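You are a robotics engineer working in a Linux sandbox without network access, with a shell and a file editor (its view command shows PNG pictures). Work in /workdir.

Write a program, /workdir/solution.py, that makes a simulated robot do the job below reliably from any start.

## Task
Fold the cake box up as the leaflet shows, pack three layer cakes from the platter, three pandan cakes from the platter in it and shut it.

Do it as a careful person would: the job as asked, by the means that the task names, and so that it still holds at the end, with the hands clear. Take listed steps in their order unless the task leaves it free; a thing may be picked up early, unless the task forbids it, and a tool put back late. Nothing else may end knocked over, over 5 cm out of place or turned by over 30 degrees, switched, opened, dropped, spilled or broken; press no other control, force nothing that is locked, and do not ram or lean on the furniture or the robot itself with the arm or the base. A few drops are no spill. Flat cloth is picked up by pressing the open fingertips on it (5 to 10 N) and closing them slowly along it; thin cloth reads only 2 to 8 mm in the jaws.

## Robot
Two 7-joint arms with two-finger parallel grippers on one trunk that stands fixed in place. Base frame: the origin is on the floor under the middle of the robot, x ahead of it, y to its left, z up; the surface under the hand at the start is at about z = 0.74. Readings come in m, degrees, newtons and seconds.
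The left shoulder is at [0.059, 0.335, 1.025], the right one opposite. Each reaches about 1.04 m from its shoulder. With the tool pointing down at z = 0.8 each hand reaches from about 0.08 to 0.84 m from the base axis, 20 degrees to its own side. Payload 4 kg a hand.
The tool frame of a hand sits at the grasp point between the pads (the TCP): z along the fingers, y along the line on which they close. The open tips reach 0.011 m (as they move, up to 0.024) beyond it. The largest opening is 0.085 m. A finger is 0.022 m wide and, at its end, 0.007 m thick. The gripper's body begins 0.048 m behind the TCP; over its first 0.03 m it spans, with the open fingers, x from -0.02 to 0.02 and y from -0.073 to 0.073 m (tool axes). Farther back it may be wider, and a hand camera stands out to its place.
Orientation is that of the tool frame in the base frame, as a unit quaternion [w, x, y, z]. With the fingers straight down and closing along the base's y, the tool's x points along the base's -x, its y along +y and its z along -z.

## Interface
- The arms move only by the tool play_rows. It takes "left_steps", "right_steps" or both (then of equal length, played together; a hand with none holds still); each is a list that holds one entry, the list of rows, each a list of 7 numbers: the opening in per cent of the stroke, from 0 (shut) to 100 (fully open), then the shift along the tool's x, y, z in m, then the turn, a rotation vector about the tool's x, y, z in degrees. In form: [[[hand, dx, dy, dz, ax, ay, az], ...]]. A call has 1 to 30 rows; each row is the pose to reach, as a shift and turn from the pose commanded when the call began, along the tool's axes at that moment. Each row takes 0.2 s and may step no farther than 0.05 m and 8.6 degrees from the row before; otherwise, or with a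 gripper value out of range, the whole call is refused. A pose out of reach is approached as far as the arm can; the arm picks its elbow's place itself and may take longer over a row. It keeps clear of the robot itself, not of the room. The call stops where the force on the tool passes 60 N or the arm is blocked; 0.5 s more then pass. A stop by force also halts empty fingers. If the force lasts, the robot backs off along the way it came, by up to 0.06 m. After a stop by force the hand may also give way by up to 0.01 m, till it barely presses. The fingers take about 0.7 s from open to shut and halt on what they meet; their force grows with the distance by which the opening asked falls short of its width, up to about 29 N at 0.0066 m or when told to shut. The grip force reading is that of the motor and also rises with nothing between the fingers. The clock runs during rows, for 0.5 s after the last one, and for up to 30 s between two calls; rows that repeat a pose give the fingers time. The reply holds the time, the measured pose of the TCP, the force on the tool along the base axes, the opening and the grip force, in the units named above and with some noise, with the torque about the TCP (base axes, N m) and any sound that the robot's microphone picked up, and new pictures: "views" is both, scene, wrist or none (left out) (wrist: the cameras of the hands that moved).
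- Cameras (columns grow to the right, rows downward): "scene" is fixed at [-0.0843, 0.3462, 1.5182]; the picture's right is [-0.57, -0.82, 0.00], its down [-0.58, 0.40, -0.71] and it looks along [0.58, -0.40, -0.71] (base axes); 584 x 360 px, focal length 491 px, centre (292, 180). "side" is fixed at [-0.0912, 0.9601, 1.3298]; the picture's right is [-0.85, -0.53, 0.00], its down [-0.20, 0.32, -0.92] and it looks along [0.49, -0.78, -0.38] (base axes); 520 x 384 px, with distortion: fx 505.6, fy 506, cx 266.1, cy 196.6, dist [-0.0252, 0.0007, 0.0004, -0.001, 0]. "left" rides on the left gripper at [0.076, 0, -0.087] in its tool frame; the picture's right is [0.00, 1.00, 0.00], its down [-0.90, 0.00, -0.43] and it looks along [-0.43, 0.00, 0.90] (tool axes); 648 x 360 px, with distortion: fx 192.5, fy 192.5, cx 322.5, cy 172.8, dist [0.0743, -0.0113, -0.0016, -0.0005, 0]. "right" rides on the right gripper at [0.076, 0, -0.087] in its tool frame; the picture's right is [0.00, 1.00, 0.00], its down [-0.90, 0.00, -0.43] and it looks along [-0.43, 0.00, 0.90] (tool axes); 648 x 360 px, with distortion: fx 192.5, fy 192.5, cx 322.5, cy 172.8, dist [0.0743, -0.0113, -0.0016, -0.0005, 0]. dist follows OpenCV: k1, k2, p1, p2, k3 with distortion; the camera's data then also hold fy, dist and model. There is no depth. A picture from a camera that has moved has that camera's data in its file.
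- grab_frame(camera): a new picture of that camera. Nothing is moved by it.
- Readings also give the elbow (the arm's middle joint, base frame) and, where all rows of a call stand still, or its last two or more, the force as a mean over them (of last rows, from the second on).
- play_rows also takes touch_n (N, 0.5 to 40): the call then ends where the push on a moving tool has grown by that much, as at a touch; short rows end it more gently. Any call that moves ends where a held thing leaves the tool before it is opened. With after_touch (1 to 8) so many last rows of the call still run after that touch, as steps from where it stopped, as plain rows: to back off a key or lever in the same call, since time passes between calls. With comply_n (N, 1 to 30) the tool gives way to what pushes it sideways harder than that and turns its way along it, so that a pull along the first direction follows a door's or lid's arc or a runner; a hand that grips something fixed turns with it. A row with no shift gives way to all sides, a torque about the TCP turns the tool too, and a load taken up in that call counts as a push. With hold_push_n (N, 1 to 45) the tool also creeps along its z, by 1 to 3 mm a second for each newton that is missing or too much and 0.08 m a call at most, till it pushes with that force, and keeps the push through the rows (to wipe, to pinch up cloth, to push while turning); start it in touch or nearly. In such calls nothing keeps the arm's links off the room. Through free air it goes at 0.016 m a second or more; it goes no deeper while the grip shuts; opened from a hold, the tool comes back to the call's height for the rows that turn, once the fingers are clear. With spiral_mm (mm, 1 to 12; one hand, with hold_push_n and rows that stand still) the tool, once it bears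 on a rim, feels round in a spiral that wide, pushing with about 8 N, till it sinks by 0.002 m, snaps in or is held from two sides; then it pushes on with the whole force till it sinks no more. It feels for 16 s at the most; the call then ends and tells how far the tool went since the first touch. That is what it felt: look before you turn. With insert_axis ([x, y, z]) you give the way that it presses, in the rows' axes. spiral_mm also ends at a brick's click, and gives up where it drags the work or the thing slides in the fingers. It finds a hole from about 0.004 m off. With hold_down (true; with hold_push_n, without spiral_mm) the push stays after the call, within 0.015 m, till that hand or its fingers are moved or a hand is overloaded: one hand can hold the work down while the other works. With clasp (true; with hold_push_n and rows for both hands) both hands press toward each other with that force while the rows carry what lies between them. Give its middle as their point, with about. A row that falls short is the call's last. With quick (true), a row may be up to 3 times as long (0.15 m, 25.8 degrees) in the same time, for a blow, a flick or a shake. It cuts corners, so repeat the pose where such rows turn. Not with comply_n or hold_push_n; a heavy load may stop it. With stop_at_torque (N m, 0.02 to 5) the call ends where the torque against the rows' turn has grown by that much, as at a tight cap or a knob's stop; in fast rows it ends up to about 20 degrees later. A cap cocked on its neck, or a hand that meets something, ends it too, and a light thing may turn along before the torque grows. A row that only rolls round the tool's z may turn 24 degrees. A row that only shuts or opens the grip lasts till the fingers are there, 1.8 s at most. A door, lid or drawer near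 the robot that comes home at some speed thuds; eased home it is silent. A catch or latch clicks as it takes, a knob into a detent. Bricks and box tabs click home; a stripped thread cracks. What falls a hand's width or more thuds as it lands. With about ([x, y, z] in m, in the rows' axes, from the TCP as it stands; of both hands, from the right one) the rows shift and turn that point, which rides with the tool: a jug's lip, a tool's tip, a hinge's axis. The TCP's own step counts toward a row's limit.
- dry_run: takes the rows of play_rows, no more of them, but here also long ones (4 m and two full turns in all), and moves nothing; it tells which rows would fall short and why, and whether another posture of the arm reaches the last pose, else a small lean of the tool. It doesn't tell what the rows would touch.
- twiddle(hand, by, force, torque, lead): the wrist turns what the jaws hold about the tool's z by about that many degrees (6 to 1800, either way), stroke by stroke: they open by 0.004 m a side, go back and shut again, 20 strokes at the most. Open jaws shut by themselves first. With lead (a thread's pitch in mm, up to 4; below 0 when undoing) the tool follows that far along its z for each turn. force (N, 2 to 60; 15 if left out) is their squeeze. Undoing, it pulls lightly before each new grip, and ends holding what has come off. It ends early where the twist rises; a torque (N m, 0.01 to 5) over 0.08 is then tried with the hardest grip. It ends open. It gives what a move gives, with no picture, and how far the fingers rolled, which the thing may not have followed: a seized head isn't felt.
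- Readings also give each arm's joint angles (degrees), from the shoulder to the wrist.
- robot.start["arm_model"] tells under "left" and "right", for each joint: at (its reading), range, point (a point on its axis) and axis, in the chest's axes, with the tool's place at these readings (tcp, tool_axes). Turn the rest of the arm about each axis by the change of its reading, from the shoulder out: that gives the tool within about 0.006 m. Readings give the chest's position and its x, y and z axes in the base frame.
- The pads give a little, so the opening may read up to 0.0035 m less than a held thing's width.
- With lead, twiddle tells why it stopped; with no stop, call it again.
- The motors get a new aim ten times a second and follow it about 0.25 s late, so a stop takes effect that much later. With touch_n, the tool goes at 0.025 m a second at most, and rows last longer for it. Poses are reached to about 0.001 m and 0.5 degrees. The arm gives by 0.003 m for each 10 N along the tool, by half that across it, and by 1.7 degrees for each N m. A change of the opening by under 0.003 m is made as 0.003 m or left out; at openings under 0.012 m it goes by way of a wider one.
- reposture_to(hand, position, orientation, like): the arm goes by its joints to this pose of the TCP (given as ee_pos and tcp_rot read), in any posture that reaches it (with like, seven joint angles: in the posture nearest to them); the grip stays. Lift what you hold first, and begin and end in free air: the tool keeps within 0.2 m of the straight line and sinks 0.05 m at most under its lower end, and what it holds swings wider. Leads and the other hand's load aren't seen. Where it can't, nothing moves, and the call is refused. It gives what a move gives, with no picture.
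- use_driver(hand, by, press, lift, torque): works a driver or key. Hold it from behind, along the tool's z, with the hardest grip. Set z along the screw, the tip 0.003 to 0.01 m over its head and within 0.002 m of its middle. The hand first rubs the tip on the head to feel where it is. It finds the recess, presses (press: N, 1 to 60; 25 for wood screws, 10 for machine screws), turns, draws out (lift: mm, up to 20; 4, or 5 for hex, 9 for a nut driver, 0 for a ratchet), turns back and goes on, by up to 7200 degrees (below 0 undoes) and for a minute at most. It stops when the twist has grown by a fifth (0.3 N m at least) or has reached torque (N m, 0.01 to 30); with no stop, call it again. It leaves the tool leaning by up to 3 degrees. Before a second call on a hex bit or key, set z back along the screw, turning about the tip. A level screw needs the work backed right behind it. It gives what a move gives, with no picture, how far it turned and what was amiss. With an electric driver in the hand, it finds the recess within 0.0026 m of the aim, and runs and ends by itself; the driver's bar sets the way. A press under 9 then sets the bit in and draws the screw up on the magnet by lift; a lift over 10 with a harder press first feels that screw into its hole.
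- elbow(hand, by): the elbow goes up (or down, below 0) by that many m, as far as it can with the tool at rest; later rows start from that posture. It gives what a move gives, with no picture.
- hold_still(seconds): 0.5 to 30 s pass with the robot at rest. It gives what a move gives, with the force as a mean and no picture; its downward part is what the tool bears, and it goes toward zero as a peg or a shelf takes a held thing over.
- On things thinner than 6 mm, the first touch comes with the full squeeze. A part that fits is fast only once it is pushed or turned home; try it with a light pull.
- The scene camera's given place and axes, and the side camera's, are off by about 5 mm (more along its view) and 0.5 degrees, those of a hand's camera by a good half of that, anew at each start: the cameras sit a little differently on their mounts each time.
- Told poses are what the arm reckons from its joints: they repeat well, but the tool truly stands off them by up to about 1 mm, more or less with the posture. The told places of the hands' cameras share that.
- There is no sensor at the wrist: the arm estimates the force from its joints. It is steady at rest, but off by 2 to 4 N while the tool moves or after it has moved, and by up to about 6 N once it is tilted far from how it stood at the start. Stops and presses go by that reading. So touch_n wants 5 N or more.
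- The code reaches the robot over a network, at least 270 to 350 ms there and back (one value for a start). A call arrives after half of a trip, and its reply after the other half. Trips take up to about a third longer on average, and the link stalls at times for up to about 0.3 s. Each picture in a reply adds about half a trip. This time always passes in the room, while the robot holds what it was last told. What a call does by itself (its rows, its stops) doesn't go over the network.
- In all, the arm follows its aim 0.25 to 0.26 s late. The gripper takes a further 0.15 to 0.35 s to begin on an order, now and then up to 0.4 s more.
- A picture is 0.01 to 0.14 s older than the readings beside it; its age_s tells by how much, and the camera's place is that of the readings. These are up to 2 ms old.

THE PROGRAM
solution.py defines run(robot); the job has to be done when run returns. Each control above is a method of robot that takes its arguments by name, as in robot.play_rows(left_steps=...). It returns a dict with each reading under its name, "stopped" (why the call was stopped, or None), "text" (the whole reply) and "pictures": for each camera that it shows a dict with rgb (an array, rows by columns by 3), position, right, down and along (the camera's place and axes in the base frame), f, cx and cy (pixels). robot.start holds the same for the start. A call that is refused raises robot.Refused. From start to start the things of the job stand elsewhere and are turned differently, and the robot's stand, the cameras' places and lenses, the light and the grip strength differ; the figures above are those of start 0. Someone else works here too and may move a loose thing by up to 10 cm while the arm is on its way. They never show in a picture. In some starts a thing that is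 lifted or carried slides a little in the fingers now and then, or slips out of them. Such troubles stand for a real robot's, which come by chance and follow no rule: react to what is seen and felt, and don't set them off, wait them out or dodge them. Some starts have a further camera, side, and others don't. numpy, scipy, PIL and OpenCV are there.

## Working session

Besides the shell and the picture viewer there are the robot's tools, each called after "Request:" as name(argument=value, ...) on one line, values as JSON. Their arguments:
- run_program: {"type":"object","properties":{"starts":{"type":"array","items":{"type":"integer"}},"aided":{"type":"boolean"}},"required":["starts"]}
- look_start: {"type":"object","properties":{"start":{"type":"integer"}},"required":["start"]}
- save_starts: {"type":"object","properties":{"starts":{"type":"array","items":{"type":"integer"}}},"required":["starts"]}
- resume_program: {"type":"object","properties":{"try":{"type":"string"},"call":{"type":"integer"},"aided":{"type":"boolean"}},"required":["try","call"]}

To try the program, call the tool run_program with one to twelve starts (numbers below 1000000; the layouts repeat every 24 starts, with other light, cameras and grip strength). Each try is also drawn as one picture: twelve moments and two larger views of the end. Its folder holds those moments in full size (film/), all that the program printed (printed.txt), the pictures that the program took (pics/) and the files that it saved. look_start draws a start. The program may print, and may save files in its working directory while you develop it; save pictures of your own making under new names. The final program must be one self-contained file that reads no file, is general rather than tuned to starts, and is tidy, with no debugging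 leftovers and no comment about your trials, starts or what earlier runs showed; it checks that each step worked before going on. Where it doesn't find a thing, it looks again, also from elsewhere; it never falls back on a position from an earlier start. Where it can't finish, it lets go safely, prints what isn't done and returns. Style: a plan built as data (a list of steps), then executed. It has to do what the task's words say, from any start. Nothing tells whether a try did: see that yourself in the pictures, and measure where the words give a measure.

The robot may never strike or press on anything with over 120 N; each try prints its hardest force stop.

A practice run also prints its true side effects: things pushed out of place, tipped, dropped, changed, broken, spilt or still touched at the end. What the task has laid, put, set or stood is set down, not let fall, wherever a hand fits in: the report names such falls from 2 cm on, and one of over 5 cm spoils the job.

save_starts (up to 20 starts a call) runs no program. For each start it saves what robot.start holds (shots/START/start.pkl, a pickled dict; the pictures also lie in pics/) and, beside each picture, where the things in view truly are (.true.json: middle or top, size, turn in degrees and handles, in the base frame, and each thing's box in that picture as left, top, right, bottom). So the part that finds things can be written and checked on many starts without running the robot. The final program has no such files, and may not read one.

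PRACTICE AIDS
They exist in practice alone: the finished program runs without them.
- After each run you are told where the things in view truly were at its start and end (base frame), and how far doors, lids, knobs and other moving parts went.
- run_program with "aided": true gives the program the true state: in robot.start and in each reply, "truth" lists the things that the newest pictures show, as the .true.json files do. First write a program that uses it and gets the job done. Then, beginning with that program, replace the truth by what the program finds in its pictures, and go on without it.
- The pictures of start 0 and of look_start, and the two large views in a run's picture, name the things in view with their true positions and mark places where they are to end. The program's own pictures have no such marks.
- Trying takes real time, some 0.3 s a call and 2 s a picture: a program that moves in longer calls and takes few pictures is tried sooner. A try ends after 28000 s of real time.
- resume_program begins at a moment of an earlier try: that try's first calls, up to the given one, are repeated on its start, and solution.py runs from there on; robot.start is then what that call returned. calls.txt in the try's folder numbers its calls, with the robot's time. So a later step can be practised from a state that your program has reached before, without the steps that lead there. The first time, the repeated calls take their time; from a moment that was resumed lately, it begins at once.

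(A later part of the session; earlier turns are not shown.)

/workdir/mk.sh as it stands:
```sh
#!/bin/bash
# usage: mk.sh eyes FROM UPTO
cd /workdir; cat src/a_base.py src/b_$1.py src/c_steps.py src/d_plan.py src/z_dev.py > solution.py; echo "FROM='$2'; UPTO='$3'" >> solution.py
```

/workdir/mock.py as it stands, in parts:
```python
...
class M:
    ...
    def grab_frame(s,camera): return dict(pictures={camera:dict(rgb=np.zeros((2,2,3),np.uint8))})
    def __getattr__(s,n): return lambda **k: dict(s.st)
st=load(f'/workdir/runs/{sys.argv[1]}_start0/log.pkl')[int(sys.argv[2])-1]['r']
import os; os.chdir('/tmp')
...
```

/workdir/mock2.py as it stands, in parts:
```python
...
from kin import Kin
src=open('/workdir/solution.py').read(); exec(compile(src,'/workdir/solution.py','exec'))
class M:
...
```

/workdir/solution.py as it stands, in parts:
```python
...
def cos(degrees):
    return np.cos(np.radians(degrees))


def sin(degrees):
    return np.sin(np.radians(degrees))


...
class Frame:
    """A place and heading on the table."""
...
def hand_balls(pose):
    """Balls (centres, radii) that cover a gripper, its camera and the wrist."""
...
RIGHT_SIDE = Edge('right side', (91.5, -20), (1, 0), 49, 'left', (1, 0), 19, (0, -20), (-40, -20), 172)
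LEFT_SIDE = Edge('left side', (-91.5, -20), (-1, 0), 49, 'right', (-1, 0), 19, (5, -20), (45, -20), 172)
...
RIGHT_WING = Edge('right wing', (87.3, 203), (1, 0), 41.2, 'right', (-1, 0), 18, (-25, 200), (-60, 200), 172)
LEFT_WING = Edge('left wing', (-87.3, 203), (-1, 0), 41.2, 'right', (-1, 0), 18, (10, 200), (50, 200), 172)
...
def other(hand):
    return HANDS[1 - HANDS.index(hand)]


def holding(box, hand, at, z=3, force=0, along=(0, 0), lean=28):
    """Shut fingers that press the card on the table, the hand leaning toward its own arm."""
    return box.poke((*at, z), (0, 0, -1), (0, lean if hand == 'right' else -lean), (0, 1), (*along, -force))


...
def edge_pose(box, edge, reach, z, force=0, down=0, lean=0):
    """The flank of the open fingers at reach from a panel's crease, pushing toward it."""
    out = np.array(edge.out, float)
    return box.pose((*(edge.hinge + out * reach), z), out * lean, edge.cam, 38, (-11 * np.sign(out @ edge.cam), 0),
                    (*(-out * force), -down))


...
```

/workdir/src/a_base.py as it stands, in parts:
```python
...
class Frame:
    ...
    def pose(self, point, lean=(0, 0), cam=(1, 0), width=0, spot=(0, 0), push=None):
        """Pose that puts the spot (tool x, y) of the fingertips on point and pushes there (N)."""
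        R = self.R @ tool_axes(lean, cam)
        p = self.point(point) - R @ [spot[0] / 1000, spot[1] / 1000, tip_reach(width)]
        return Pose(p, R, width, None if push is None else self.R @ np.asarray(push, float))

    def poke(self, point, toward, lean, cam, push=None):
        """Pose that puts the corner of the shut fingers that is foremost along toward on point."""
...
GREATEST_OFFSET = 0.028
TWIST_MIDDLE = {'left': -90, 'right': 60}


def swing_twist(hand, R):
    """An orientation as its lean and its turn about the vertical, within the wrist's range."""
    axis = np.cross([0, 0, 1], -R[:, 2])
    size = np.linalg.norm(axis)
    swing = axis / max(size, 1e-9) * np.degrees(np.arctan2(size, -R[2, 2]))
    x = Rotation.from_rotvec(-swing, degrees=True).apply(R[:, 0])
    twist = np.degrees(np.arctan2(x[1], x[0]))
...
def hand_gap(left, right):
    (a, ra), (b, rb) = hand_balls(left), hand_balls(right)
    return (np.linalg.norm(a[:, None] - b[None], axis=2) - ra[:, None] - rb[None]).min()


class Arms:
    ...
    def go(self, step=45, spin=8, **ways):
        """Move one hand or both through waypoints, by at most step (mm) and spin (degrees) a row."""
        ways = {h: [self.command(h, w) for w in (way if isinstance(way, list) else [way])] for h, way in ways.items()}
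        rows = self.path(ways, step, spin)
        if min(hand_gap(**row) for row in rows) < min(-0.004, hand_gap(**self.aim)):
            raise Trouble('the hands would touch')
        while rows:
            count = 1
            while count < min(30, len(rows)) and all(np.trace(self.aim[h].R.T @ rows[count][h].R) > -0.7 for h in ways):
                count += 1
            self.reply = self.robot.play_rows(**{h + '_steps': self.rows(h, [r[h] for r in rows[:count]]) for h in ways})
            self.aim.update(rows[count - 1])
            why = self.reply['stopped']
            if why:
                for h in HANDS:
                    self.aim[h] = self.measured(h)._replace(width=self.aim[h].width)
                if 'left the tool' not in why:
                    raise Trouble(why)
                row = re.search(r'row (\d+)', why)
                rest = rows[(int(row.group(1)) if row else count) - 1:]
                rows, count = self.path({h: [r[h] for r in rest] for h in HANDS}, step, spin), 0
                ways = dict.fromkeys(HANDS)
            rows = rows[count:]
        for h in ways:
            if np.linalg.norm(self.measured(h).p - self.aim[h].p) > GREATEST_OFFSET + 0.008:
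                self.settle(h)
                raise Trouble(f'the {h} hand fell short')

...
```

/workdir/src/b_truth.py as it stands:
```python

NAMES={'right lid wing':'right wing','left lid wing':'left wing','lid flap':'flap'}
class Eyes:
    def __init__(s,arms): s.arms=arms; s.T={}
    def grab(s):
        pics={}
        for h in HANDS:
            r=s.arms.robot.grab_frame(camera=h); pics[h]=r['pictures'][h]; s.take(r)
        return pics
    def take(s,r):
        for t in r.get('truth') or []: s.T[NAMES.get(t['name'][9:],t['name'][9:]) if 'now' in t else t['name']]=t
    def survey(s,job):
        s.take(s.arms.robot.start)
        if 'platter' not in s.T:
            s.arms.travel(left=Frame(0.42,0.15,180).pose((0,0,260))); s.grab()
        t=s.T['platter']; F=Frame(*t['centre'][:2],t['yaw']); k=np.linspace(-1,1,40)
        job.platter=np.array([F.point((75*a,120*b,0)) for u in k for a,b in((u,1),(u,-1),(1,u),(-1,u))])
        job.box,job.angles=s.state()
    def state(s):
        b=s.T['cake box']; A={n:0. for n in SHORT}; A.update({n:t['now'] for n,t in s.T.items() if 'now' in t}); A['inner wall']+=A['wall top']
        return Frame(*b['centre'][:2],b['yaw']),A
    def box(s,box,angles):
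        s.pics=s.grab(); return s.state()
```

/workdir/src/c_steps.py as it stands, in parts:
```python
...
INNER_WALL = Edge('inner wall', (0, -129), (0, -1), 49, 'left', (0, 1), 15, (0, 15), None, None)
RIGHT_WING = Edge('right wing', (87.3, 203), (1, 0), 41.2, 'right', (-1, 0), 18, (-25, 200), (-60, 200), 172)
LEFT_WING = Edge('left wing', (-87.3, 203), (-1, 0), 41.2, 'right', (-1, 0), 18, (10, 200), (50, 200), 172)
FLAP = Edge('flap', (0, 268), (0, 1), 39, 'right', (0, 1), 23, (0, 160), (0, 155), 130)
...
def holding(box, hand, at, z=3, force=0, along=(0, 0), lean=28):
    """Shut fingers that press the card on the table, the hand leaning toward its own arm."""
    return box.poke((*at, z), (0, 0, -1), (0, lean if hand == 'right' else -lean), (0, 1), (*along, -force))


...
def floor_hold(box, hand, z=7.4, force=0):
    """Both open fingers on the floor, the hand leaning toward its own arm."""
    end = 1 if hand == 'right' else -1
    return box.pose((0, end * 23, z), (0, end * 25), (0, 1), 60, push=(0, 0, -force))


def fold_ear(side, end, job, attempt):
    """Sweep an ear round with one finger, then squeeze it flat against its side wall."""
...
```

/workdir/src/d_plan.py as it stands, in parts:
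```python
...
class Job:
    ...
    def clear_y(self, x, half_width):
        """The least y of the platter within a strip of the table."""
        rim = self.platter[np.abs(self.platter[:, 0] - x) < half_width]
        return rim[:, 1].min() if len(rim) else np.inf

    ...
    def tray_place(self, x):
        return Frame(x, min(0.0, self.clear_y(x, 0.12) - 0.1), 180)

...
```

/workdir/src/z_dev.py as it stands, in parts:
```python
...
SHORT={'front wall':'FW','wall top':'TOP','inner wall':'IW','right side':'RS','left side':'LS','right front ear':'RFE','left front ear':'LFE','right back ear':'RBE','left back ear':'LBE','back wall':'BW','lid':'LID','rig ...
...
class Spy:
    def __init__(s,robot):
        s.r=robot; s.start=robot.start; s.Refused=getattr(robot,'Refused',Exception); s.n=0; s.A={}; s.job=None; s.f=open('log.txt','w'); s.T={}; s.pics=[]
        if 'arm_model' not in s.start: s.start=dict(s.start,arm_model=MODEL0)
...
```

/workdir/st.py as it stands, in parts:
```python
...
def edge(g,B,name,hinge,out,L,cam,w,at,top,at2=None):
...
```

View /workdir/shots/21/pics/000_scene.png

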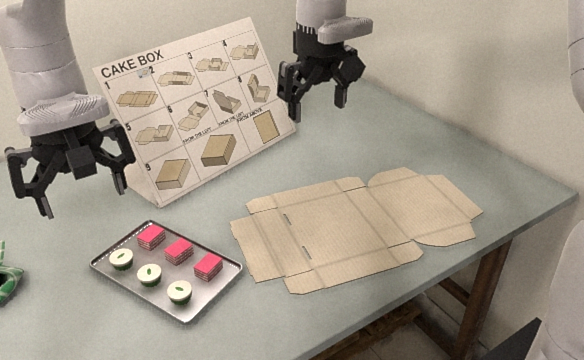

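```bash
cd /workdir; python3 - <<'E'
import re
p='src/c_steps.py'; s=open(p).read()
s=s.replace("18, (-25, 200), (-60, 200), 172)","18, (-22, 182), (-55, 168), 172)").replace("18, (10, 200), (50, 200), 172)","18, (12, 182), (50, 172), 172)")
s=s.replace("(87.3, 203)","(87.3, 201)").replace("(-87.3, 203)","(-87.3, 201)")
s=s.replace('''    return box.poke((*at, z), (0, 0, -1), (0, lean if hand == 'right' else -lean), (0, 1), (*along, -force))
''','''    end = 1 if hand == 'right' else -1
    short = max(0, stretch(hand, box.pose((*at, 3), (0, end * lean))) - 0.705) * 1000
    tilt = np.clip((short - 24) / 3, 0, 16), end * (lean + min(short / 4, 6))
    return box.poke((*at, z), (0, 0, -1), tilt, (0, 1), (*along, -force))
''')
open(p,'w').write(s)
p='src/a_base.py'; s=open(p).read()
s=s.replace('''TWIST_MIDDLE = {'left': -90, 'right': 60}

''','''TWIST_MIDDLE = {'left': -90, 'right': 60}
SHOULDER = {'left': np.array([0.059, 0.335, 1.025]), 'right': np.array([0.059, -0.335, 1.025])}


def stretch(hand, pose):
    """Distance from the shoulder to the wrist; the arm spans 0.26 to 0.72 m."""
    return np.linalg.norm(pose.p - 0.31 * pose.R[:, 2] - SHOULDER[hand])

''')
open(p,'w').write(s)
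p='src/d_plan.py'; s=open(p).read()
s=s.replace("self.clear_y(x, 0.12) - 0.1), 180)","self.clear_y(x, 0.11) - 0.093), 180)")
open(p,'w').write(s)
E
./mk.sh truth "" ""; python3 mock2.py 0 21 3 17
```

```text
   fold the right wing the hands would touch [394, 214]
0 flat y -0.160 tray y -0.004 calls 231 time 538 leaf 0.638 raise_edge:367 wall -0.566 <lambda>:43
     raise_edge:367 gap 6
   fold the right wing the hands would touch [394, 214]
21 flat y -0.327 tray y -0.220 calls 231 time 544 leaf 0.638 raise_edge:367 wall -0.778 lift_lid:535
     park:607 left far 742; <lambda>:43 left far 729; fold_edge:394 left far 716; fold_edge:395 left far 715; park:606 left far 726; fold_edge:389 left far 718; fold_edge:390 left far 719; fold_edge:391 left far 719
   fold the right wing the hands would touch [394, 214]
3 flat y -0.160 tray y 0.000 calls 231 time 538 leaf 0.638 raise_edge:367 wall -0.558 lift_lid:535
     fold_edge:391 gap 4; fold_edge:395 gap 6
   fold the right wing the hands would touch [394, 214]
17 flat y -0.273 tray y -0.160 calls 231 time 541 leaf 0.638 raise_edge:367 wall -0.717 <lambda>:43
     
```

```bash
cd /workdir; cat > /tmp/g.py <<'E'
import numpy as np
exec(open('/workdir/solution.py').read())
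box=Frame(0.478,0,180)
names=['b85','b125','b170','b220','b270','b310','back','cam']+[f'{s}{k}' for s in '+-' for k in('f1','f2','kn','kn2')]
for edge,holds in((RIGHT_WING,[(-55,168),(-68,168),(-70,190),(-75,200)]),(LEFT_WING,[(50,172),(60,180)]),(RIGHT_SIDE,[(-40,-20)]),(LEFT_SIDE,[(45,-20)])):
  radius=edge.length-10
  def over(angle, down=0):
        return edge_pose(box, edge, radius * cos(angle) + 1.5 * sin(angle), 1.5 + radius * sin(angle) - 1.5 * cos(angle),
                         6 * sin(angle), down, np.clip((angle - 90) / 3, 0, 12) * (angle < 145))
  for at in holds:
    out=[]
    for a in (105,118,135,150,162,172):
        (A,ra),(B,rb)=hand_balls(holding(box,other(edge.hand),at)),hand_balls(over(a))
        D=(np.linalg.norm(A[:,None]-B[None],axis=2)-ra[:,None]-rb[None]); i,j=np.unravel_index(D.argmin(),D.shape); out.append(f'{a}:{D.min()*1000:.0f} {names[i]}/{names[j]}')
    print(edge.panel,at,out)
E
python3 /tmp/g.py
```

```text
right wing (-55, 168) ['105:26 cam/cam', '118:29 cam/cam', '135:27 cam/cam', '150:-2 cam/cam', '162:-3 cam/cam', '172:-2 cam/cam']
right wing (-68, 168) ['105:39 cam/cam', '118:42 cam/cam', '135:40 cam/cam', '150:10 cam/cam', '162:9 cam/cam', '172:10 cam/cam']
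right wing (-70, 190) ['105:41 cam/cam', '118:44 cam/cam', '135:42 cam/cam', '150:12 cam/cam', '162:11 cam/cam', '172:12 cam/cam']
right wing (-75, 200) ['105:48 cam/cam', '118:50 cam/cam', '135:48 +kn2/cam', '150:20 cam/cam', '162:14 +kn2/cam', '172:10 +kn2/cam']
left wing (50, 172) ['105:55 cam/back', '118:57 cam/back', '135:55 cam/back', '150:28 cam/back', '162:27 cam/back', '172:28 cam/back']
left wing (60, 180) ['105:63 -kn2/back', '118:63 -kn2/back', '135:59 -kn2/back', '150:37 -kn2/back', '162:32 -kn2/back', '172:29 -kn2/back']
right side (-40, -20) ['105:48 +kn2/back', '118:47 +kn2/back', '135:41 +kn2/back', '150:16 back/back', '162:12 +kn2/back', '172:6 +kn2/back']
left side (45, -20) ['105:51 -kn2/back', '118:50 -kn2/back', '135:43 -kn2/back', '150:20 -kn2/back', '162:13 -kn2/back', '172:7 -kn2/back']
```

```bash
cd /workdir; sed -i 's/(-55, 168), 172/(-63, 168), 172/' src/c_steps.py; ./mk.sh truth "" ""; python3 mock2.py 0 21 | cut -c1-400
```

```text
0 flat y -0.160 tray y -0.004 calls 234 time 544 leaf 0.638 raise_edge:367 wall -0.566 <lambda>:43
     raise_edge:367 gap 6; fold_edge:394 gap -4; fold_edge:395 gap -2
21 flat y -0.327 tray y -0.220 calls 234 time 550 leaf 0.638 raise_edge:367 wall -0.778 <lambda>:43
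     park:607 left far 742; <lambda>:43 left far 729; fold_edge:394 left far 719; fold_edge:395 left far 715; park:606 left far 724; fold_edge:389 left far 718; fold_edge:390 left far 719; fold_edge:391 left far 719; fold_edge:394 gap -3; fold_edge:395 gap -1; fold_edge:397 left far 718
```

Request:
run_program(starts=[0], aided=true)

```text
start 0: the program crashed; ended at 7 s after 4 calls; force stops 0; side effects: none; picture: runs/050_start0/film.png
truly, at the start (base frame, m): cake box middle [0.507, -0.184, 0.741], turned -159.0 degrees; layer cake middle [0.502, 0.212, 0.755], turned -82.0 degrees; cake box inside top [0.507, -0.185, 0.743], turned -159.0 degrees; layer cake middle [0.363, 0.197, 0.755], turned -80.0 degrees; layer cake middle [0.433, 0.204, 0.755], turned -89.0 degrees; pandan cake middle [0.37, 0.127, 0.755], turned -84.0 degrees; pandan cake middle [0.51, 0.142, 0.755], turned 16.0 degrees; pandan cake middle [0.44, 0.135, 0.755], turned -34.0 degrees; platter middle [0.436, 0.171, 0.746], turned -84.0 degrees; cake box front wall middle [0.47, -0.089, 0.741], turned to -0.0 degrees (shut 90.0, open 0.0); cake box right front ear middle [0.362, -0.13, 0.741], turned to -0.0 degrees (shut 90.0, open 0.0); cake box wall top middle [0.46, -0.064, 0.741], turned to -0.0 degrees (shut 90.0, open 0.0); cake box right side middle [0.399, -0.226, 0.741], turned to 0.0 degrees (shut 90.0, open 0.0); cake box inner wall middle [0.45, -0.038, 0.741], turned to 0.0 degrees (shut 90.0, open 0.0); cake box left front ear middle [0.578, -0.046, 0.741], turned to -0.0 degrees (shut 90.0, open 0.0); cake box back wall middle [0.544, -0.278, 0.741], turned to -0.0 degrees (shut 90.0, open 0.0)
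truly, at the end (base frame, m): cake box middle [0.507, -0.184, 0.741], turned -159.0 degrees; layer cake middle [0.502, 0.212, 0.755], turned -82.0 degrees; cake box inside top [0.507, -0.185, 0.743], turned -159.0 degrees; layer cake middle [0.363, 0.197, 0.755], turned -80.0 degrees; layer cake middle [0.433, 0.204, 0.755], turned -89.0 degrees; pandan cake middle [0.37, 0.127, 0.755], turned -84.0 degrees; pandan cake middle [0.51, 0.142, 0.755], turned 16.0 degrees; pandan cake middle [0.44, 0.135, 0.755], turned -34.0 degrees; cake box lid middle [0.578, -0.368, 0.741], turned to 0.0 degrees (shut 90.0, open 0.0); cake box inner wall middle [0.45, -0.038, 0.741], turned to 0.0 degrees (shut 90.0, open 0.0); cake box wall top middle [0.46, -0.064, 0.741], turned to -0.0 degrees (shut 90.0, open 0.0); cake box front wall middle [0.47, -0.089, 0.741], turned to -0.0 degrees (shut 90.0, open 0.0); cake box left lid wing middle [0.678, -0.332, 0.741], turned to 0.0 degrees (shut 90.0, open 0.0); cake box back wall middle [0.544, -0.278, 0.741], turned to -0.0 degrees (shut 90.0, open 0.0); cake box right front ear middle [0.362, -0.13, 0.741], turned to -0.0 degrees (shut 90.0, open 0.0); cake box lid flap middle [0.612, -0.453, 0.741], turned to 0.0 degrees (shut 90.0, open 0.0)
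truly, parts that move: cake box front wall turns from 90 (shut) to 0 (open) degrees: -0 at the start, -0 to -0 on the way, -0 at the end; cake box right front ear turns from 90 (shut) to 0 (open) degrees: -0 at the start, -0 to -0 on the way, -0 at the end; cake box wall top turns from 90 (shut) to 0 (open) degrees: -0 at the start, -0 to -0 on the way, -0 at the end; cake box right side turns from 90 (shut) to 0 (open) degrees: 0 at the start, 0 to 0 on the way, 0 at the end; cake box inner wall turns from 90 (shut) to 0 (open) degrees: 0 at the start, 0 to 0 on the way, 0 at the end; cake box left front ear turns from 90 (shut) to 0 (open) degrees: -0 at the start, -0 to -0 on the way, -0 at the end; cake box back wall turns from 90 (shut) to 0 (open) degrees: -0 at the start, -0 to -0 on the way, -0 at the end; cake box lid turns from 90 (shut) to 0 (open) degrees: 0 at the start, 0 to 0 on the way, 0 at the end
Traceback (most recent call last):
  File "solution.py", line 745, in run
    try: _run(SPY)
         ~~~~^^^^^
  File "solution.py", line 697, in run
    job.look()
    ~~~~~~~~^^
  File "solution.py", line 612, in look
    self.box, self.angles = self.eyes.box(self.box, self.angles)
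                            ~~~~~~~~~~~~~^^^^^^^^^^^^^^^^^^^^^^^
  File "solution.py", line 288, in box
    s.pics=s.grab(); return s.state()
           ~~~~~~^^
  File "solution.py", line 273, in grab
    r=s.arms.robot.grab_frame(camera=h); pics[h]=r['pictures'][h]; s.take(r)
  File "solution.py", line 731, in call
    pickle.dump(dict(n=s.n,cam=cam,pic=p,step=getattr(s,'step',''),who=fr.f_code.co_name,truth=r.get('truth'),all=dict(s.T),aim=dict((h,tuple(a)) for h,a in s.job.arms.aim.items())),open('views.pkl','ab'))
    ~~~~~~~~~~~^^^^^^^^^^^^^^^^^^^^^^^^^^^^^^^^^^^^^^^^^^^^^^^^^^^^^^^^^^^^^^^^^^^^^^^^^^^^^^^^^^^^^^^^^^^^^^^^^^^^^^^^^^^^^^^^^^^^^^^^^^^^^^^^^^^^^^^^^^^^^^^^^^^^^^^^^^^^^^^^^^^^^^^^^^^^^^^^^^^^^^^^^^^^^^
AttributeError: Can't get local object 'Spy.__getattr__.<locals>.call'
```

```bash
cd /workdir; sed -i "s/s.T={}; s.pics=\[\]/s.T={}; s.pics=[]; s.step=''/" src/z_dev.py; sed -i 's/(-63, 168), 172/(-66, 168), 172/' src/c_steps.py; ./mk.sh truth "" ""
```

```text
(no output)
```

Request:
run_program(starts=[0], aided=true)

```text
start 0: the program ran to its end; ended at 117 s after 60 calls; force stops 0; side effects: cake box is still touched; cake box right side is still touched; picture: runs/051_start0/film.png
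truly, at the start (base frame, m): cake box middle [0.507, -0.184, 0.741], turned -159.0 degrees; layer cake middle [0.502, 0.212, 0.755], turned -82.0 degrees; cake box inside top [0.507, -0.185, 0.743], turned -159.0 degrees; layer cake middle [0.363, 0.197, 0.755], turned -80.0 degrees; layer cake middle [0.433, 0.204, 0.755], turned -89.0 degrees; pandan cake middle [0.37, 0.127, 0.755], turned -84.0 degrees; pandan cake middle [0.51, 0.142, 0.755], turned 16.0 degrees; pandan cake middle [0.44, 0.135, 0.755], turned -34.0 degrees; platter middle [0.436, 0.171, 0.746], turned -84.0 degrees; cake box front wall middle [0.47, -0.089, 0.741], turned to -0.0 degrees (shut 90.0, open 0.0); cake box right front ear middle [0.362, -0.13, 0.741], turned to -0.0 degrees (shut 90.0, open 0.0); cake box wall top middle [0.46, -0.064, 0.741], turned to -0.0 degrees (shut 90.0, open 0.0); cake box right side middle [0.399, -0.226, 0.741], turned to 0.0 degrees (shut 90.0, open 0.0); cake box inner wall middle [0.45, -0.038, 0.741], turned to 0.0 degrees (shut 90.0, open 0.0); cake box left front ear middle [0.578, -0.046, 0.741], turned to -0.0 degrees (shut 90.0, open 0.0); cake box back wall middle [0.544, -0.278, 0.741], turned to -0.0 degrees (shut 90.0, open 0.0)
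truly, at the end (base frame, m): cake box middle [0.446, -0.161, 0.741], turned -178.0 degrees; layer cake middle [0.502, 0.212, 0.755], turned -82.0 degrees; cake box inside top [0.446, -0.163, 0.743], turned -178.0 degrees; layer cake middle [0.363, 0.197, 0.755], turned -80.0 degrees; layer cake middle [0.433, 0.204, 0.755], turned -89.0 degrees; pandan cake middle [0.37, 0.127, 0.755], turned -84.0 degrees; pandan cake middle [0.51, 0.142, 0.755], turned 16.0 degrees; pandan cake middle [0.44, 0.135, 0.755], turned -34.0 degrees; cake box right side middle [0.372, -0.163, 0.758], turned to 136.7 degrees (shut 90.0, open 0.0); cake box right front ear middle [0.368, -0.061, 0.76], turned to -4.2 degrees (shut 90.0, open 0.0); cake box front wall middle [0.443, -0.06, 0.742], turned to 0.0 degrees (shut 90.0, open 0.0); cake box wall top middle [0.442, -0.032, 0.742], turned to 0.1 degrees (shut 90.0, open 0.0); cake box back wall middle [0.448, -0.262, 0.741], turned to 0.0 degrees (shut 90.0, open 0.0); cake box left side middle [0.562, -0.158, 0.742], turned to 0.0 degrees (shut 90.0, open 0.0); cake box right back ear middle [0.373, -0.264, 0.76], turned to -4.2 degrees (shut 90.0, open 0.0); cake box inner wall middle [0.441, -0.005, 0.742], turned to -0.0 degrees (shut 90.0, open 0.0)
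truly, parts that move: cake box front wall turns from 90 (shut) to 0 (open) degrees: -0 at the start, -0 to 0.1 on the way, 0 at the end; cake box right front ear turns from 90 (shut) to 0 (open) degrees: -0 at the start, -4.2 to -0 on the way, -4.2 at the end; cake box wall top turns from 90 (shut) to 0 (open) degrees: -0 at the start, -0 to 0.1 on the way, 0.1 at the end; cake box right side turns from 90 (shut) to 0 (open) degrees: 0 at the start, 0 to 136.7 on the way, 136.7 at the end; cake box inner wall turns from 90 (shut) to 0 (open) degrees: 0 at the start, 0 to 0 on the way, -0 at the end; cake box left front ear turns from 90 (shut) to 0 (open) degrees: -0 at the start, -0 to -0 on the way, 0 at the end; cake box back wall turns from 90 (shut) to 0 (open) degrees: -0 at the start, -0 to -0 on the way, 0 at the end; cake box lid turns from 90 (shut) to 0 (open) degrees: 0 at the start, 0 to 0 on the way, 0 at the end
raise the right side: the hands would touch
TROUBLE the hands would touch
```

```bash
cd /workdir; R=$(ls -d runs/* | tail -1); cat $R/printed.txt; cut -c1-170 $R/log.txt
```

```text
raise the right side: the hands would touch
TROUBLE the hands would touch
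## lay the blank ready
6 approach:616  (0 0 1 0 t0)  
7 slide_blank:330  (0 0 1 0 t0)  
8 slide_blank:331  (0 0 1 0 t0) l-1,-1,9 r1,0,9 
9 slide_blank:332  (50 -40 1 -16 t0) l-3,4,7 r-5,0,9 
10 slide_blank:333  (51 -41 2 -16 t0)  
15 approach:616  (0 0 2 0 t0)  
16 slide_blank:330  (0 0 2 0 t0)  
17 slide_blank:331  (0 0 1 0 t0) l-2,-0,8 r-1,1,8 
18 slide_blank:332  (7 -4 2 -3 t0) l-0,0,8 r-4,1,6 
19 slide_blank:333  (8 -4 2 -3 t0)  
   -> True 0.437 -0.161 182.0  elb [ 0.17 -0.34  1.43]
## raise the right side
24 approach:616  (0 0 2 0 t0)  
25 raise_edge:354  (0 0 2 0 t0)  
26 raise_edge:355  (0 0 2 0 t0)  
27 raise_edge:357  (0 0 1 0 t0) r-0,0,20 
28 raise_edge:358  (0 0 1 0 t0) r1,2,42 
29 raise_edge:362  (0 0 1 0 t0) l16,-2,2 r-0,2,42 
30 raise_edge:363 RS=22 (-4 -1 1 0 t0) l17,-2,-0 r-4,0,40 
31 raise_edge:364 RS=7 (-4 -1 1 0 t0) l-5,-0,-1 r-3,0,40 
32 raise_edge:367 RS=57 (-4 -1 1 0 t0) l9,-1,4 r-4,0,40 
33 raise_edge:370 RS=26 (-4 -1 1 0 t0) r-3,0,40 
34 raise_edge:372  (2 -0 1 0 t0)  
39 approach:616  (0 0 1 0 t0)  
40 raise_edge:354  (0 0 1 0 t0)  
41 raise_edge:355  (0 0 2 0 t0)  
42 raise_edge:357  (0 0 1 0 t0) r2,-0,20 
43 raise_edge:358  (0 0 1 0 t0) r2,3,43 
44 raise_edge:362 RS=29 (0 0 1 0 t0) l12,-1,5 r2,2,42 
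45 raise_edge:363 RS=124 (-2 0 1 0 t0) l6,-0,-2 r-1,2,43 
46 raise_edge:364 RS=63 (-2 0 1 0 t0) r-1,2,43 
47 raise_edge:367 RS=66 (-2 0 1 0 t0) r-1,2,43 
48 raise_edge:370 RS=63 (-2 0 1 0 t0) r-1,1,43 
49 raise_edge:372  (1 1 2 0 t0)  
54 approach:616  (0 0 2 0 t0)  
55 raise_edge:354  (0 0 2 0 t0)  
56 raise_edge:355  (0 0 2 0 t0)  
57 raise_edge:357  (0 0 1 0 t0) r-1,1,20 
58 raise_edge:358  (0 0 1 0 t0) r1,2,42 
59 raise_edge:362  (0 0 1 0 t0) r1,2,42 
60 raise_edge:363 RS=137 RFE=-4 RBE=-4 (-6 0 1 0 t0) l14,-0,-2 r-7,1,41 
```

```bash
cd /workdir; cat > ld.py <<'E'
import pickle,glob,cv2
def load(path):
    out=[]
    with open(path,'rb') as f:
        while True:
            try: out.append(pickle.load(f))
            except EOFError: return out
def run(n): return sorted(glob.glob(f'/workdir/runs/{n:03d}_*'))[0]
def views(n):
    V=load(run(n)+'/views.pkl')
    for v in V: v['pic']['rgb']=cv2.imdecode(v['pic']['rgb'],1)
    return V
E
python3 - <<'E'
from ld import *
for v in views(51): print(v['n'],v['cam'],[(t['name'][9:],t.get('now')) for t in v['truth'] if 'side' in t['name']], len(v['truth']))
E
```

```text
4 left [('inside', None)] 16
5 right [('inside', None)] 16
13 left [('inside', None)] 16
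14 right [('inside', None)] 16
22 left [('inside', None)] 16
23 right [('inside', None)] 16
37 left [('inside', None)] 16
38 right [('inside', None)] 16
52 left [('inside', None)] 16
53 right [('inside', None)] 16
```

```bash
cd /workdir; python3 - <<'E'
p='src/b_truth.py'; s=open(p).read()
s=s.replace("        pics={}\n","        pics={}; s.take(s.arms.reply); s.take(s.arms.robot.grab_frame(camera='scene'))\n")
open(p,'w').write(s)
p='src/a_base.py'; s=open(p).read()
s=s.replace("min(-0.004, hand_gap(**self.aim))","min(0, hand_gap(**self.aim)) - 0.005")
open(p,'w').write(s)
E
python3 - <<'E'
from ld import *
L=load(run(51)+'/log.pkl')
for n,r in L[18:26]+L[-3:]: print(n,[t['name'].replace('cake box ','') for t in r['truth']])
for v in views(51)[4:8]: print(v['n'],[t['name'].replace('cake box ','') for t in v['truth']])
E
```

```text
25 ['cake box', 'layer cake', 'inside', 'layer cake', 'layer cake', 'pandan cake', 'pandan cake', 'pandan cake', 'right side', 'front wall', 'right front ear', 'wall top', 'left side', 'back wall', 'right back ear', 'inner wall']
26 ['cake box', 'layer cake', 'inside', 'layer cake', 'layer cake', 'pandan cake', 'pandan cake', 'pandan cake', 'right side', 'front wall', 'right front ear', 'wall top', 'left side', 'back wall', 'right back ear', 'inner wall']
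27 ['cake box', 'layer cake', 'inside', 'layer cake', 'layer cake', 'pandan cake', 'pandan cake', 'pandan cake', 'right side', 'front wall', 'right front ear', 'wall top', 'left side', 'back wall', 'right back ear', 'inner wall']
28 ['cake box', 'layer cake', 'inside', 'layer cake', 'layer cake', 'pandan cake', 'pandan cake', 'pandan cake', 'right side', 'front wall', 'right front ear', 'wall top', 'left side', 'back wall', 'right back ear', 'inner wall']
29 ['cake box', 'layer cake', 'inside', 'layer cake', 'layer cake', 'pandan cake', 'pandan cake', 'pandan cake', 'right side', 'front wall', 'right front ear', 'wall top', 'left side', 'back wall', 'right back ear', 'inner wall']
30 ['cake box', 'layer cake', 'inside', 'layer cake', 'layer cake', 'pandan cake', 'pandan cake', 'pandan cake', 'right side', 'front wall', 'right front ear', 'wall top', 'back wall', 'left side', 'right back ear', 'inner wall']
31 ['cake box', 'layer cake', 'inside', 'layer cake', 'layer cake', 'pandan cake', 'pandan cake', 'pandan cake', 'right side', 'front wall', 'right front ear', 'wall top', 'back wall', 'left side', 'right back ear', 'inner wall']
32 ['cake box', 'layer cake', 'inside', 'layer cake', 'layer cake', 'pandan cake', 'pandan cake', 'pandan cake', 'right side', 'front wall', 'right front ear', 'wall top', 'back wall', 'left side', 'right back ear', 'inner wall']
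58 ['cake box', 'layer cake', 'inside', 'layer cake', 'layer cake', 'pandan cake', 'pandan cake', 'pandan cake', 'right side', 'front wall', 'right front ear', 'wall top', 'left side', 'back wall', 'right back ear', 'inner wall']
59 ['cake box', 'layer cake', 'inside', 'layer cake', 'layer cake', 'pandan cake', 'pandan cake', 'pandan cake', 'right side', 'front wall', 'right front ear', 'wall top', 'left side', 'back wall', 'right back ear', 'inner wall']
60 ['cake box', 'layer cake', 'inside', 'layer cake', 'layer cake', 'pandan cake', 'pandan cake', 'pandan cake', 'right side', 'right front ear', 'front wall', 'wall top', 'back wall', 'left side', 'right back ear', 'inner wall']
22 ['cake box', 'layer cake', 'inside', 'layer cake', 'layer cake', 'pandan cake', 'pandan cake', 'pandan cake', 'lid', 'inner wall', 'wall top', 'front wall', 'back wall', 'left lid wing', 'lid flap', 'right front ear']
23 ['cake box', 'layer cake', 'inside', 'layer cake', 'layer cake', 'pandan cake', 'pandan cake', 'pandan cake', 'lid', 'inner wall', 'wall top', 'front wall', 'back wall', 'left lid wing', 'lid flap', 'right front ear']
37 ['cake box', 'layer cake', 'inside', 'layer cake', 'layer cake', 'pandan cake', 'pandan cake', 'pandan cake', 'inner wall', 'lid', 'wall top', 'front wall', 'right front ear', 'left lid wing', 'back wall', 'lid flap']
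38 ['cake box', 'layer cake', 'inside', 'layer cake', 'layer cake', 'pandan cake', 'pandan cake', 'pandan cake', 'inner wall', 'lid', 'wall top', 'front wall', 'right front ear', 'left lid wing', 'back wall', 'lid flap']
```

```bash
cd /workdir; python3 - <<'E'
p='src/b_truth.py'; s=open(p).read()
s=s.replace("        pics={}; s.take(s.arms.reply); s.take(s.arms.robot.grab_frame(camera='scene'))\n","        pics={}\n")
s=s.replace("A.update({n:t['now'] for n,t in s.T.items() if 'now' in t}); ","A.update({n:SPY.T[k] for n,k in SHORT.items() if k in SPY.T}); ")
open(p,'w').write(s)
E
./mk.sh truth "" ""; cat > lg.sh <<'E'
#!/bin/bash
# lg.sh [n] : log of run n (default last), without quiet lines
cd /workdir; R=$(ls -d runs/${1:+$(printf %03d $1)}* | tail -1); cat $R/printed.txt | tail -8; cut -c1-170 $R/log.txt | grep -vE '^[0-9]+ \S+ +\(-?[01] -?[01] -?[0-9]+ -?[01] t0\) *$' | sed -n "${2:-1},${3:-1000}p"
E
chmod +x lg.sh
```

```text
(no output)
```

Request:
run_program(starts=[0], aided=true)

```text
start 0: the program ran to its end; ended at 187 s after 95 calls; force stops 3, the hardest at 84 N; side effects: none; picture: runs/052_start0/film.png
truly, at the start (base frame, m): cake box middle [0.507, -0.184, 0.741], turned -159.0 degrees; layer cake middle [0.502, 0.212, 0.755], turned -82.0 degrees; cake box inside top [0.507, -0.185, 0.743], turned -159.0 degrees; layer cake middle [0.363, 0.197, 0.755], turned -80.0 degrees; layer cake middle [0.433, 0.204, 0.755], turned -89.0 degrees; pandan cake middle [0.37, 0.127, 0.755], turned -84.0 degrees; pandan cake middle [0.51, 0.142, 0.755], turned 16.0 degrees; pandan cake middle [0.44, 0.135, 0.755], turned -34.0 degrees; platter middle [0.436, 0.171, 0.746], turned -84.0 degrees; cake box front wall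 middle [0.47, -0.089, 0.741], turned to -0.0 degrees (shut 90.0, open 0.0); cake box right front ear middle [0.362, -0.13, 0.741], turned to -0.0 degrees (shut 90.0, open 0.0); cake box wall top middle [0.46, -0.064, 0.741], turned to -0.0 degrees (shut 90.0, open 0.0); cake box right side middle [0.399, -0.226, 0.741], turned to 0.0 degrees (shut 90.0, open 0.0); cake box inner wall middle [0.45, -0.038, 0.741], turned to 0.0 degrees (shut 90.0, open 0.0); cake box left front ear middle [0.578, -0.046, 0.741], turned to -0.0 degrees (shut 90.0, open 0.0); cake box back wall middle [0.544, -0.278, 0.741], turned to -0.0 degrees (shut 90.0, open 0.0)
truly, at the end (base frame, m): cake box middle [0.435, -0.158, 0.742], turned -179.0 degrees; layer cake middle [0.502, 0.212, 0.755], turned -82.0 degrees; cake box inside top [0.435, -0.16, 0.743], turned -179.0 degrees; layer cake middle [0.363, 0.197, 0.755], turned -80.0 degrees; layer cake middle [0.433, 0.204, 0.755], turned -89.0 degrees; pandan cake middle [0.37, 0.127, 0.755], turned -84.0 degrees; pandan cake middle [0.51, 0.142, 0.755], turned 16.0 degrees; pandan cake middle [0.44, 0.135, 0.755], turned -34.0 degrees; cake box lid middle [0.44, -0.355, 0.742], turned to 0.0 degrees (shut 90.0, open 0.0); cake box right front ear middle [0.32, -0.064, 0.764], turned to -38.3 degrees (shut 90.0, open 0.0); cake box inner wall middle [0.432, -0.001, 0.742], turned to -0.0 degrees (shut 90.0, open 0.0); cake box wall top middle [0.433, -0.029, 0.742], turned to 0.1 degrees (shut 90.0, open 0.0); cake box front wall middle [0.433, -0.057, 0.742], turned to -0.1 degrees (shut 90.0, open 0.0); cake box left back ear middle [0.548, -0.251, 0.764], turned to -38.0 degrees (shut 90.0, open 0.0); cake box left lid wing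 middle [0.545, -0.356, 0.742], turned to 0.1 degrees (shut 90.0, open 0.0); cake box back wall middle [0.438, -0.259, 0.742], turned to 0.1 degrees (shut 90.0, open 0.0)
truly, parts that move: cake box front wall turns from 90 (shut) to 0 (open) degrees: -0 at the start, -0.1 to 0.1 on the way, -0.1 at the end; cake box right front ear turns from 90 (shut) to 0 (open) degrees: -0 at the start, -78.8 to -0 on the way, -38.3 at the end; cake box wall top turns from 90 (shut) to 0 (open) degrees: -0 at the start, -0 to 0.1 on the way, 0.1 at the end; cake box right side turns from 90 (shut) to 0 (open) degrees: 0 at the start, 0 to 161.2 on the way, 81.8 at the end; cake box inner wall turns from 90 (shut) to 0 (open) degrees: 0 at the start, 0 to 0 on the way, -0 at the end; cake box left front ear turns from 90 (shut) to 0 (open) degrees: -0 at the start, -78.7 to 0.1 on the way, -38 at the end; cake box back wall turns from 90 (shut) to 0 (open) degrees: -0 at the start, -0 to 0.1 on the way, 0.1 at the end; cake box lid turns from 90 (shut) to 0 (open) degrees: 0 at the start, 0 to 0 on the way, 0 at the end
fold the right back ear in: stopped in row 2 (right hand): the force on the tool passed its limit at 83 N (the readings are from after the stop); the commanded pose is now the measured one
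fold the right back ear in: stopped in row 2 (right hand): the force on the tool passed its limit at 80 N (the readings are from after the stop); the commanded pose is now the measured one
fold the right back ear in: stopped in row 2 (right hand): the force on the tool passed its limit at 84 N (the readings are from after the stop); the commanded pose is now the measured one
Not done: fold the right back ear in; fold the left back ear in; fold the right front ear in; fold the left front ear in; raise the inner wall; roll the wall top; raise the front wall; lock the front wall; move the tray; raise the right wing; fold the right wing; move the tray; raise the left wing; fold the left wing; raise the flap; fold the flap; lift the lid; shut the lid
```

```bash
cd /workdir; ./lg.sh
```

```text
fold the right back ear in: stopped in row 2 (right hand): the force on the tool passed its limit at 83 N (the readings are from after the stop); the commanded pose is now the measured one
fold the right back ear in: stopped in row 2 (right hand): the force on the tool passed its limit at 80 N (the readings are from after the stop); the commanded pose is now the measured one
fold the right back ear in: stopped in row 2 (right hand): the force on the tool passed its limit at 84 N (the readings are from after the stop); the commanded pose is now the measured one
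Not done: fold the right back ear in; fold the left back ear in; fold the right front ear in; fold the left front ear in; raise the inner wall; roll the wall top; raise the front wall; lock the front wall; move the tray; raise the right wing; fold the right wing; move the tray; raise the left wing; fold the left wing; raise the flap; fold the flap; lift the lid; shut the lid
## lay the blank ready
8 slide_blank:331  (0 0 1 0 t0) l-1,-2,10 r2,1,8 
9 slide_blank:332  (49 -39 2 -16 t0) l-2,2,9 r-5,1,10 
10 slide_blank:333  (51 -41 2 -16 t0)  
17 slide_blank:331  (0 0 1 0 t0) l-0,-1,9 r0,-0,9 
18 slide_blank:332  (7 -3 1 -3 t0) l0,1,8 r-4,-0,8 
19 slide_blank:333  (7 -4 2 -3 t0)  
   -> True 0.438 -0.161 182.0  elb [ 0.17 -0.34  1.43]
## raise the right side
27 raise_edge:357  (0 0 1 0 t0) r1,1,20 
28 raise_edge:358  (0 0 1 0 t0) l-4,-1,2 r2,3,42 
29 raise_edge:362  (0 0 1 0 t0) l17,-2,2 r1,2,41 
30 raise_edge:363 RS=23 (-5 0 1 -1 t0) l17,-2,1 r-3,1,40 
31 raise_edge:364 RS=8 (-5 0 1 -1 t0) r-3,1,40 
32 raise_edge:367 RS=56 (-5 0 1 -1 t0) l9,-2,3 r-3,1,40 
33 raise_edge:370 RS=25 (-5 0 1 -1 t0) r-3,1,40 
34 raise_edge:372  (2 1 2 0 t0)  
   -> True 0.440 -0.162 182.0 RS=25 elb [ 0.18 -0.34  1.43]
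## fold the right side
41 fold_edge:390  (0 0 1 0 t0) r2,2,27 
42 fold_edge:391 RS=134 (0 0 1 0 t0) r-1,2,26 
43 fold_edge:394 RS=161 RFE=-79 RBE=-79 (0 0 1 0 t0) l3,-3,24 r2,2,27 
44 fold_edge:395 RS=132 RFE=-38 RBE=-38 (-1 0 1 -1 t0) r2,2,5 stopped in row 5 (left hand): the held thing left the tool; the commanded pose is now the measured one
45 fold_edge:395 RS=85 (-1 0 1 -1 t0) r4,3,30 
   -> True 0.441 -0.161 182.0 RS=85 RFE=-38 RBE=-38 elb [ 0.18 -0.34  1.43]
## raise the left side
53 raise_edge:355  (0 0 2 0 t0) r2,1,5 
54 raise_edge:357  (0 0 1 0 t0) l-2,2,18 
55 raise_edge:358  (0 0 1 0 t0) l-3,1,41 
56 raise_edge:362  (1 -0 1 0 t0) l-0,-2,43 r-17,0,5 
57 raise_edge:363 LS=16 (4 -0 1 0 t0) l2,-3,44 r-17,-2,0 
58 raise_edge:364 LS=2 (4 -0 1 0 t0) l2,-3,43 
59 raise_edge:367 LS=52 (4 -0 1 0 t0) l2,-3,43 r-13,1,7 
60 raise_edge:370 LS=23 (4 -0 1 0 t0) l2,-3,44 
61 raise_edge:372  (1 -2 2 0 t0)  
   -> True 0.436 -0.159 182.0 RS=85 LS=23 RFE=-38 RBE=-38 elb [ 0.18 -0.34  1.43]
## fold the left side
68 fold_edge:390  (0 0 1 0 t0) l-1,-1,26 
69 fold_edge:391 LS=135 (0 0 1 0 t0) l2,-3,28 r-5,1,3 
70 fold_edge:394 LS=161 LFE=-79 LBE=-79 (0 0 1 0 t0) l-1,-1,26 r-1,2,27 
71 fold_edge:395 LS=127 LFE=-38 LBE=-38 (1 -0 1 0 t0)  stopped in row 4 (right hand): the held thing left the tool; the commanded pose is now the measured one
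72 fold_edge:395 LS=85 (1 -0 1 0 t0) l-0,-2,29 
   -> True 0.435 -0.159 182.0 RS=85 LS=85 RFE=-38 LFE=-38 RBE=-38 LBE=-38 elb [ 0.18 -0.34  1.43]
## fold the right back ear in
79 fold_ear:419 RS=82 (-2 -1 2 0 t0) r1,2,6 stopped in row 2 (right hand): the force on the tool passed its limit at 83 N (the readings are from after the stop); the comm
80 park:606 RBE=-37 (-1 -1 2 -1 t0)  
85 fold_ear:419  (0 0 2 0 t0)  stopped in row 2 (right hand): the force on the tool passed its limit at 80 N (the readings are from after the stop); the commanded pose is
91 fold_ear:419  (1 -0 2 0 t0) r1,1,4 stopped in row 2 (right hand): the force on the tool passed its limit at 84 N (the readings are from after the stop); the commanded 
   -> False 0.435 -0.158 181.0 RS=82 LS=84 RFE=-38 LFE=-38 RBE=-36 LBE=-38 elb [ 0.17 -0.36  1.43]
```

```bash
cd /workdir; sed -n 14,48p st_048.py; grep -l "LS=\|sides" runs/0[234]*/printed.txt | head -20
```

```text
def sides(g,B):
    K=('RS','LS')
    def W(x,z,f=0,ov=0): return dict(left=hand(B,[x,0,z],UP(-ov,0),[1,0],70,(-11,0,0),(-f,0,0)),right=hand(B,[-x,0,z],UP(ov,0),[-1,0],70,(-11,0,0),(f,0,0)))
    A=lambda th,f,low=0: W(91.5+49*cos(th)-f*0.08,49*sin(th)-low,f)
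    enter(g,B,**W(155,90)); g.go(**W(155,10)); g.go(**both([W(155,-0.5),W(140,-0.5),A(0,24,0.5)]),step=0.004); say('clamp',g,B,*K)
    for th,f in ((12,24),(24,22),(35,18)): g.go(**A(th,f,0.5),step=0.003); say(f'th{th}',g,B,*K)
    g.go(**both([A(25,3),W(150,12),W(150,0)]),step=0.005); say('rel',g,B,*K)
    g.go(**both([W(139,0),A(25,12,12),A(35,10,13),A(50,6,14)]),step=0.004); say('50',g,B,*K)
    C=lambda th,rad=39: W(91.5+rad*cos(th)+1.5*sin(th),1.5+rad*sin(th)-1.5*cos(th),4,-max(0,th-90)/5)
    for ths in ((70,90),(105,120),(135,150),(162,)): g.go(**both([C(t) for t in ths]),step=0.006); say(f'th{ths[-1]}',g,B,*K)
    g.go(**both([C(120),C(100),W(115,45),W(125,120)]),step=0.012,views='both'); say('rel',g,B,*K,'RFE','LFE','RBE','LBE')
    return truebox(g.last)

def HOLD(B,h,z,f=0):
    e=1 if h=='right' else -1
    return hand(B,[0,e*23,z],UP(0,e*25),[0,1],70,push=(0,0,-f))
def hold(g,B,h,f=20,**other):
    enter(g,B,**{h:HOLD(B,h,110)},**other); g.go(**{h:HOLD(B,h,15)}); g.go(**{h:HOLD(B,h,7.4,f)},step=0.004); say('hold',g,B)
def unhold(g,B,h):
    g.go(**{h:HOLD(B,h,12)},step=0.006); g.go(**{h:HOLD(B,h,120)},views='both'); say('free',g,B,'RFE','LFE','RBE','LBE','RS','LS','FW','TOP','IW')
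    return truebox(g.last)
def ears(g,B,end):
    h,o=('left','right') if end<0 else ('right','left')
    up=UP(0,end*15)
    def F(sx,x,y,z,w): return hand(B,[sx*(x+w/2),end*y,z],up,[0,-end],w/0.85)
    hold(g,B,o,**{h:F(1,100,115,110,55)})
    for sx in (1,-1):
        name=('R' if sx>0 else 'L')+('F' if end<0 else 'B')+'E'; K=(name,name[0]+'S')
        def E(ph):
            n=np.array([cos(ph),sin(ph)]); c=np.array([94-36*sin(ph),73+36*cos(ph)])+n*(1.5+6*abs(n[0])+10*abs(n[1]))
            return F(sx,c[0]+6,c[1]-4,20,55)
        g.go(**{h:[F(sx,145,105,85,55),F(sx,145,105,20,55)]})
        g.go(**{h:[E(a) for a in (0,20,40,60,80,100,120,135)]},step=0.008); say(f'ph135',g,B,*K)
        g.go(**{h:[F(sx,70,38,20,35)]*2+[F(sx,75,36,20,22)]*2+[F(sx,80,36,20,13)]*3},step=0.008); say(f'sq',g,B,*K)
        g.go(**{h:[F(sx,72,36,20,24)]*2+[F(sx,60,36,20,36)]*2+[F(sx,44,36,20,50)]*3+[F(sx,44,40,45,50),F(sx,50,50,85,55)]},step=0.012); say('rel',g,B,*K)
runs/020_start0/printed.txt
runs/021_start0/printed.txt
runs/023_start0/printed.txt
runs/024_start0/printed.txt
runs/025_start0/printed.txt
runs/026_start0/printed.txt
runs/027_start0/printed.txt
runs/028_start0/printed.txt
runs/029_start0/printed.txt
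runs/030_start0/printed.txt
runs/031_start0/printed.txt
runs/032_start0/printed.txt
runs/033_start0/printed.txt
runs/034_start0/printed.txt
runs/035_start0/printed.txt
runs/036_start0/printed.txt
runs/037_start0/printed.txt
runs/038_start0/printed.txt
```

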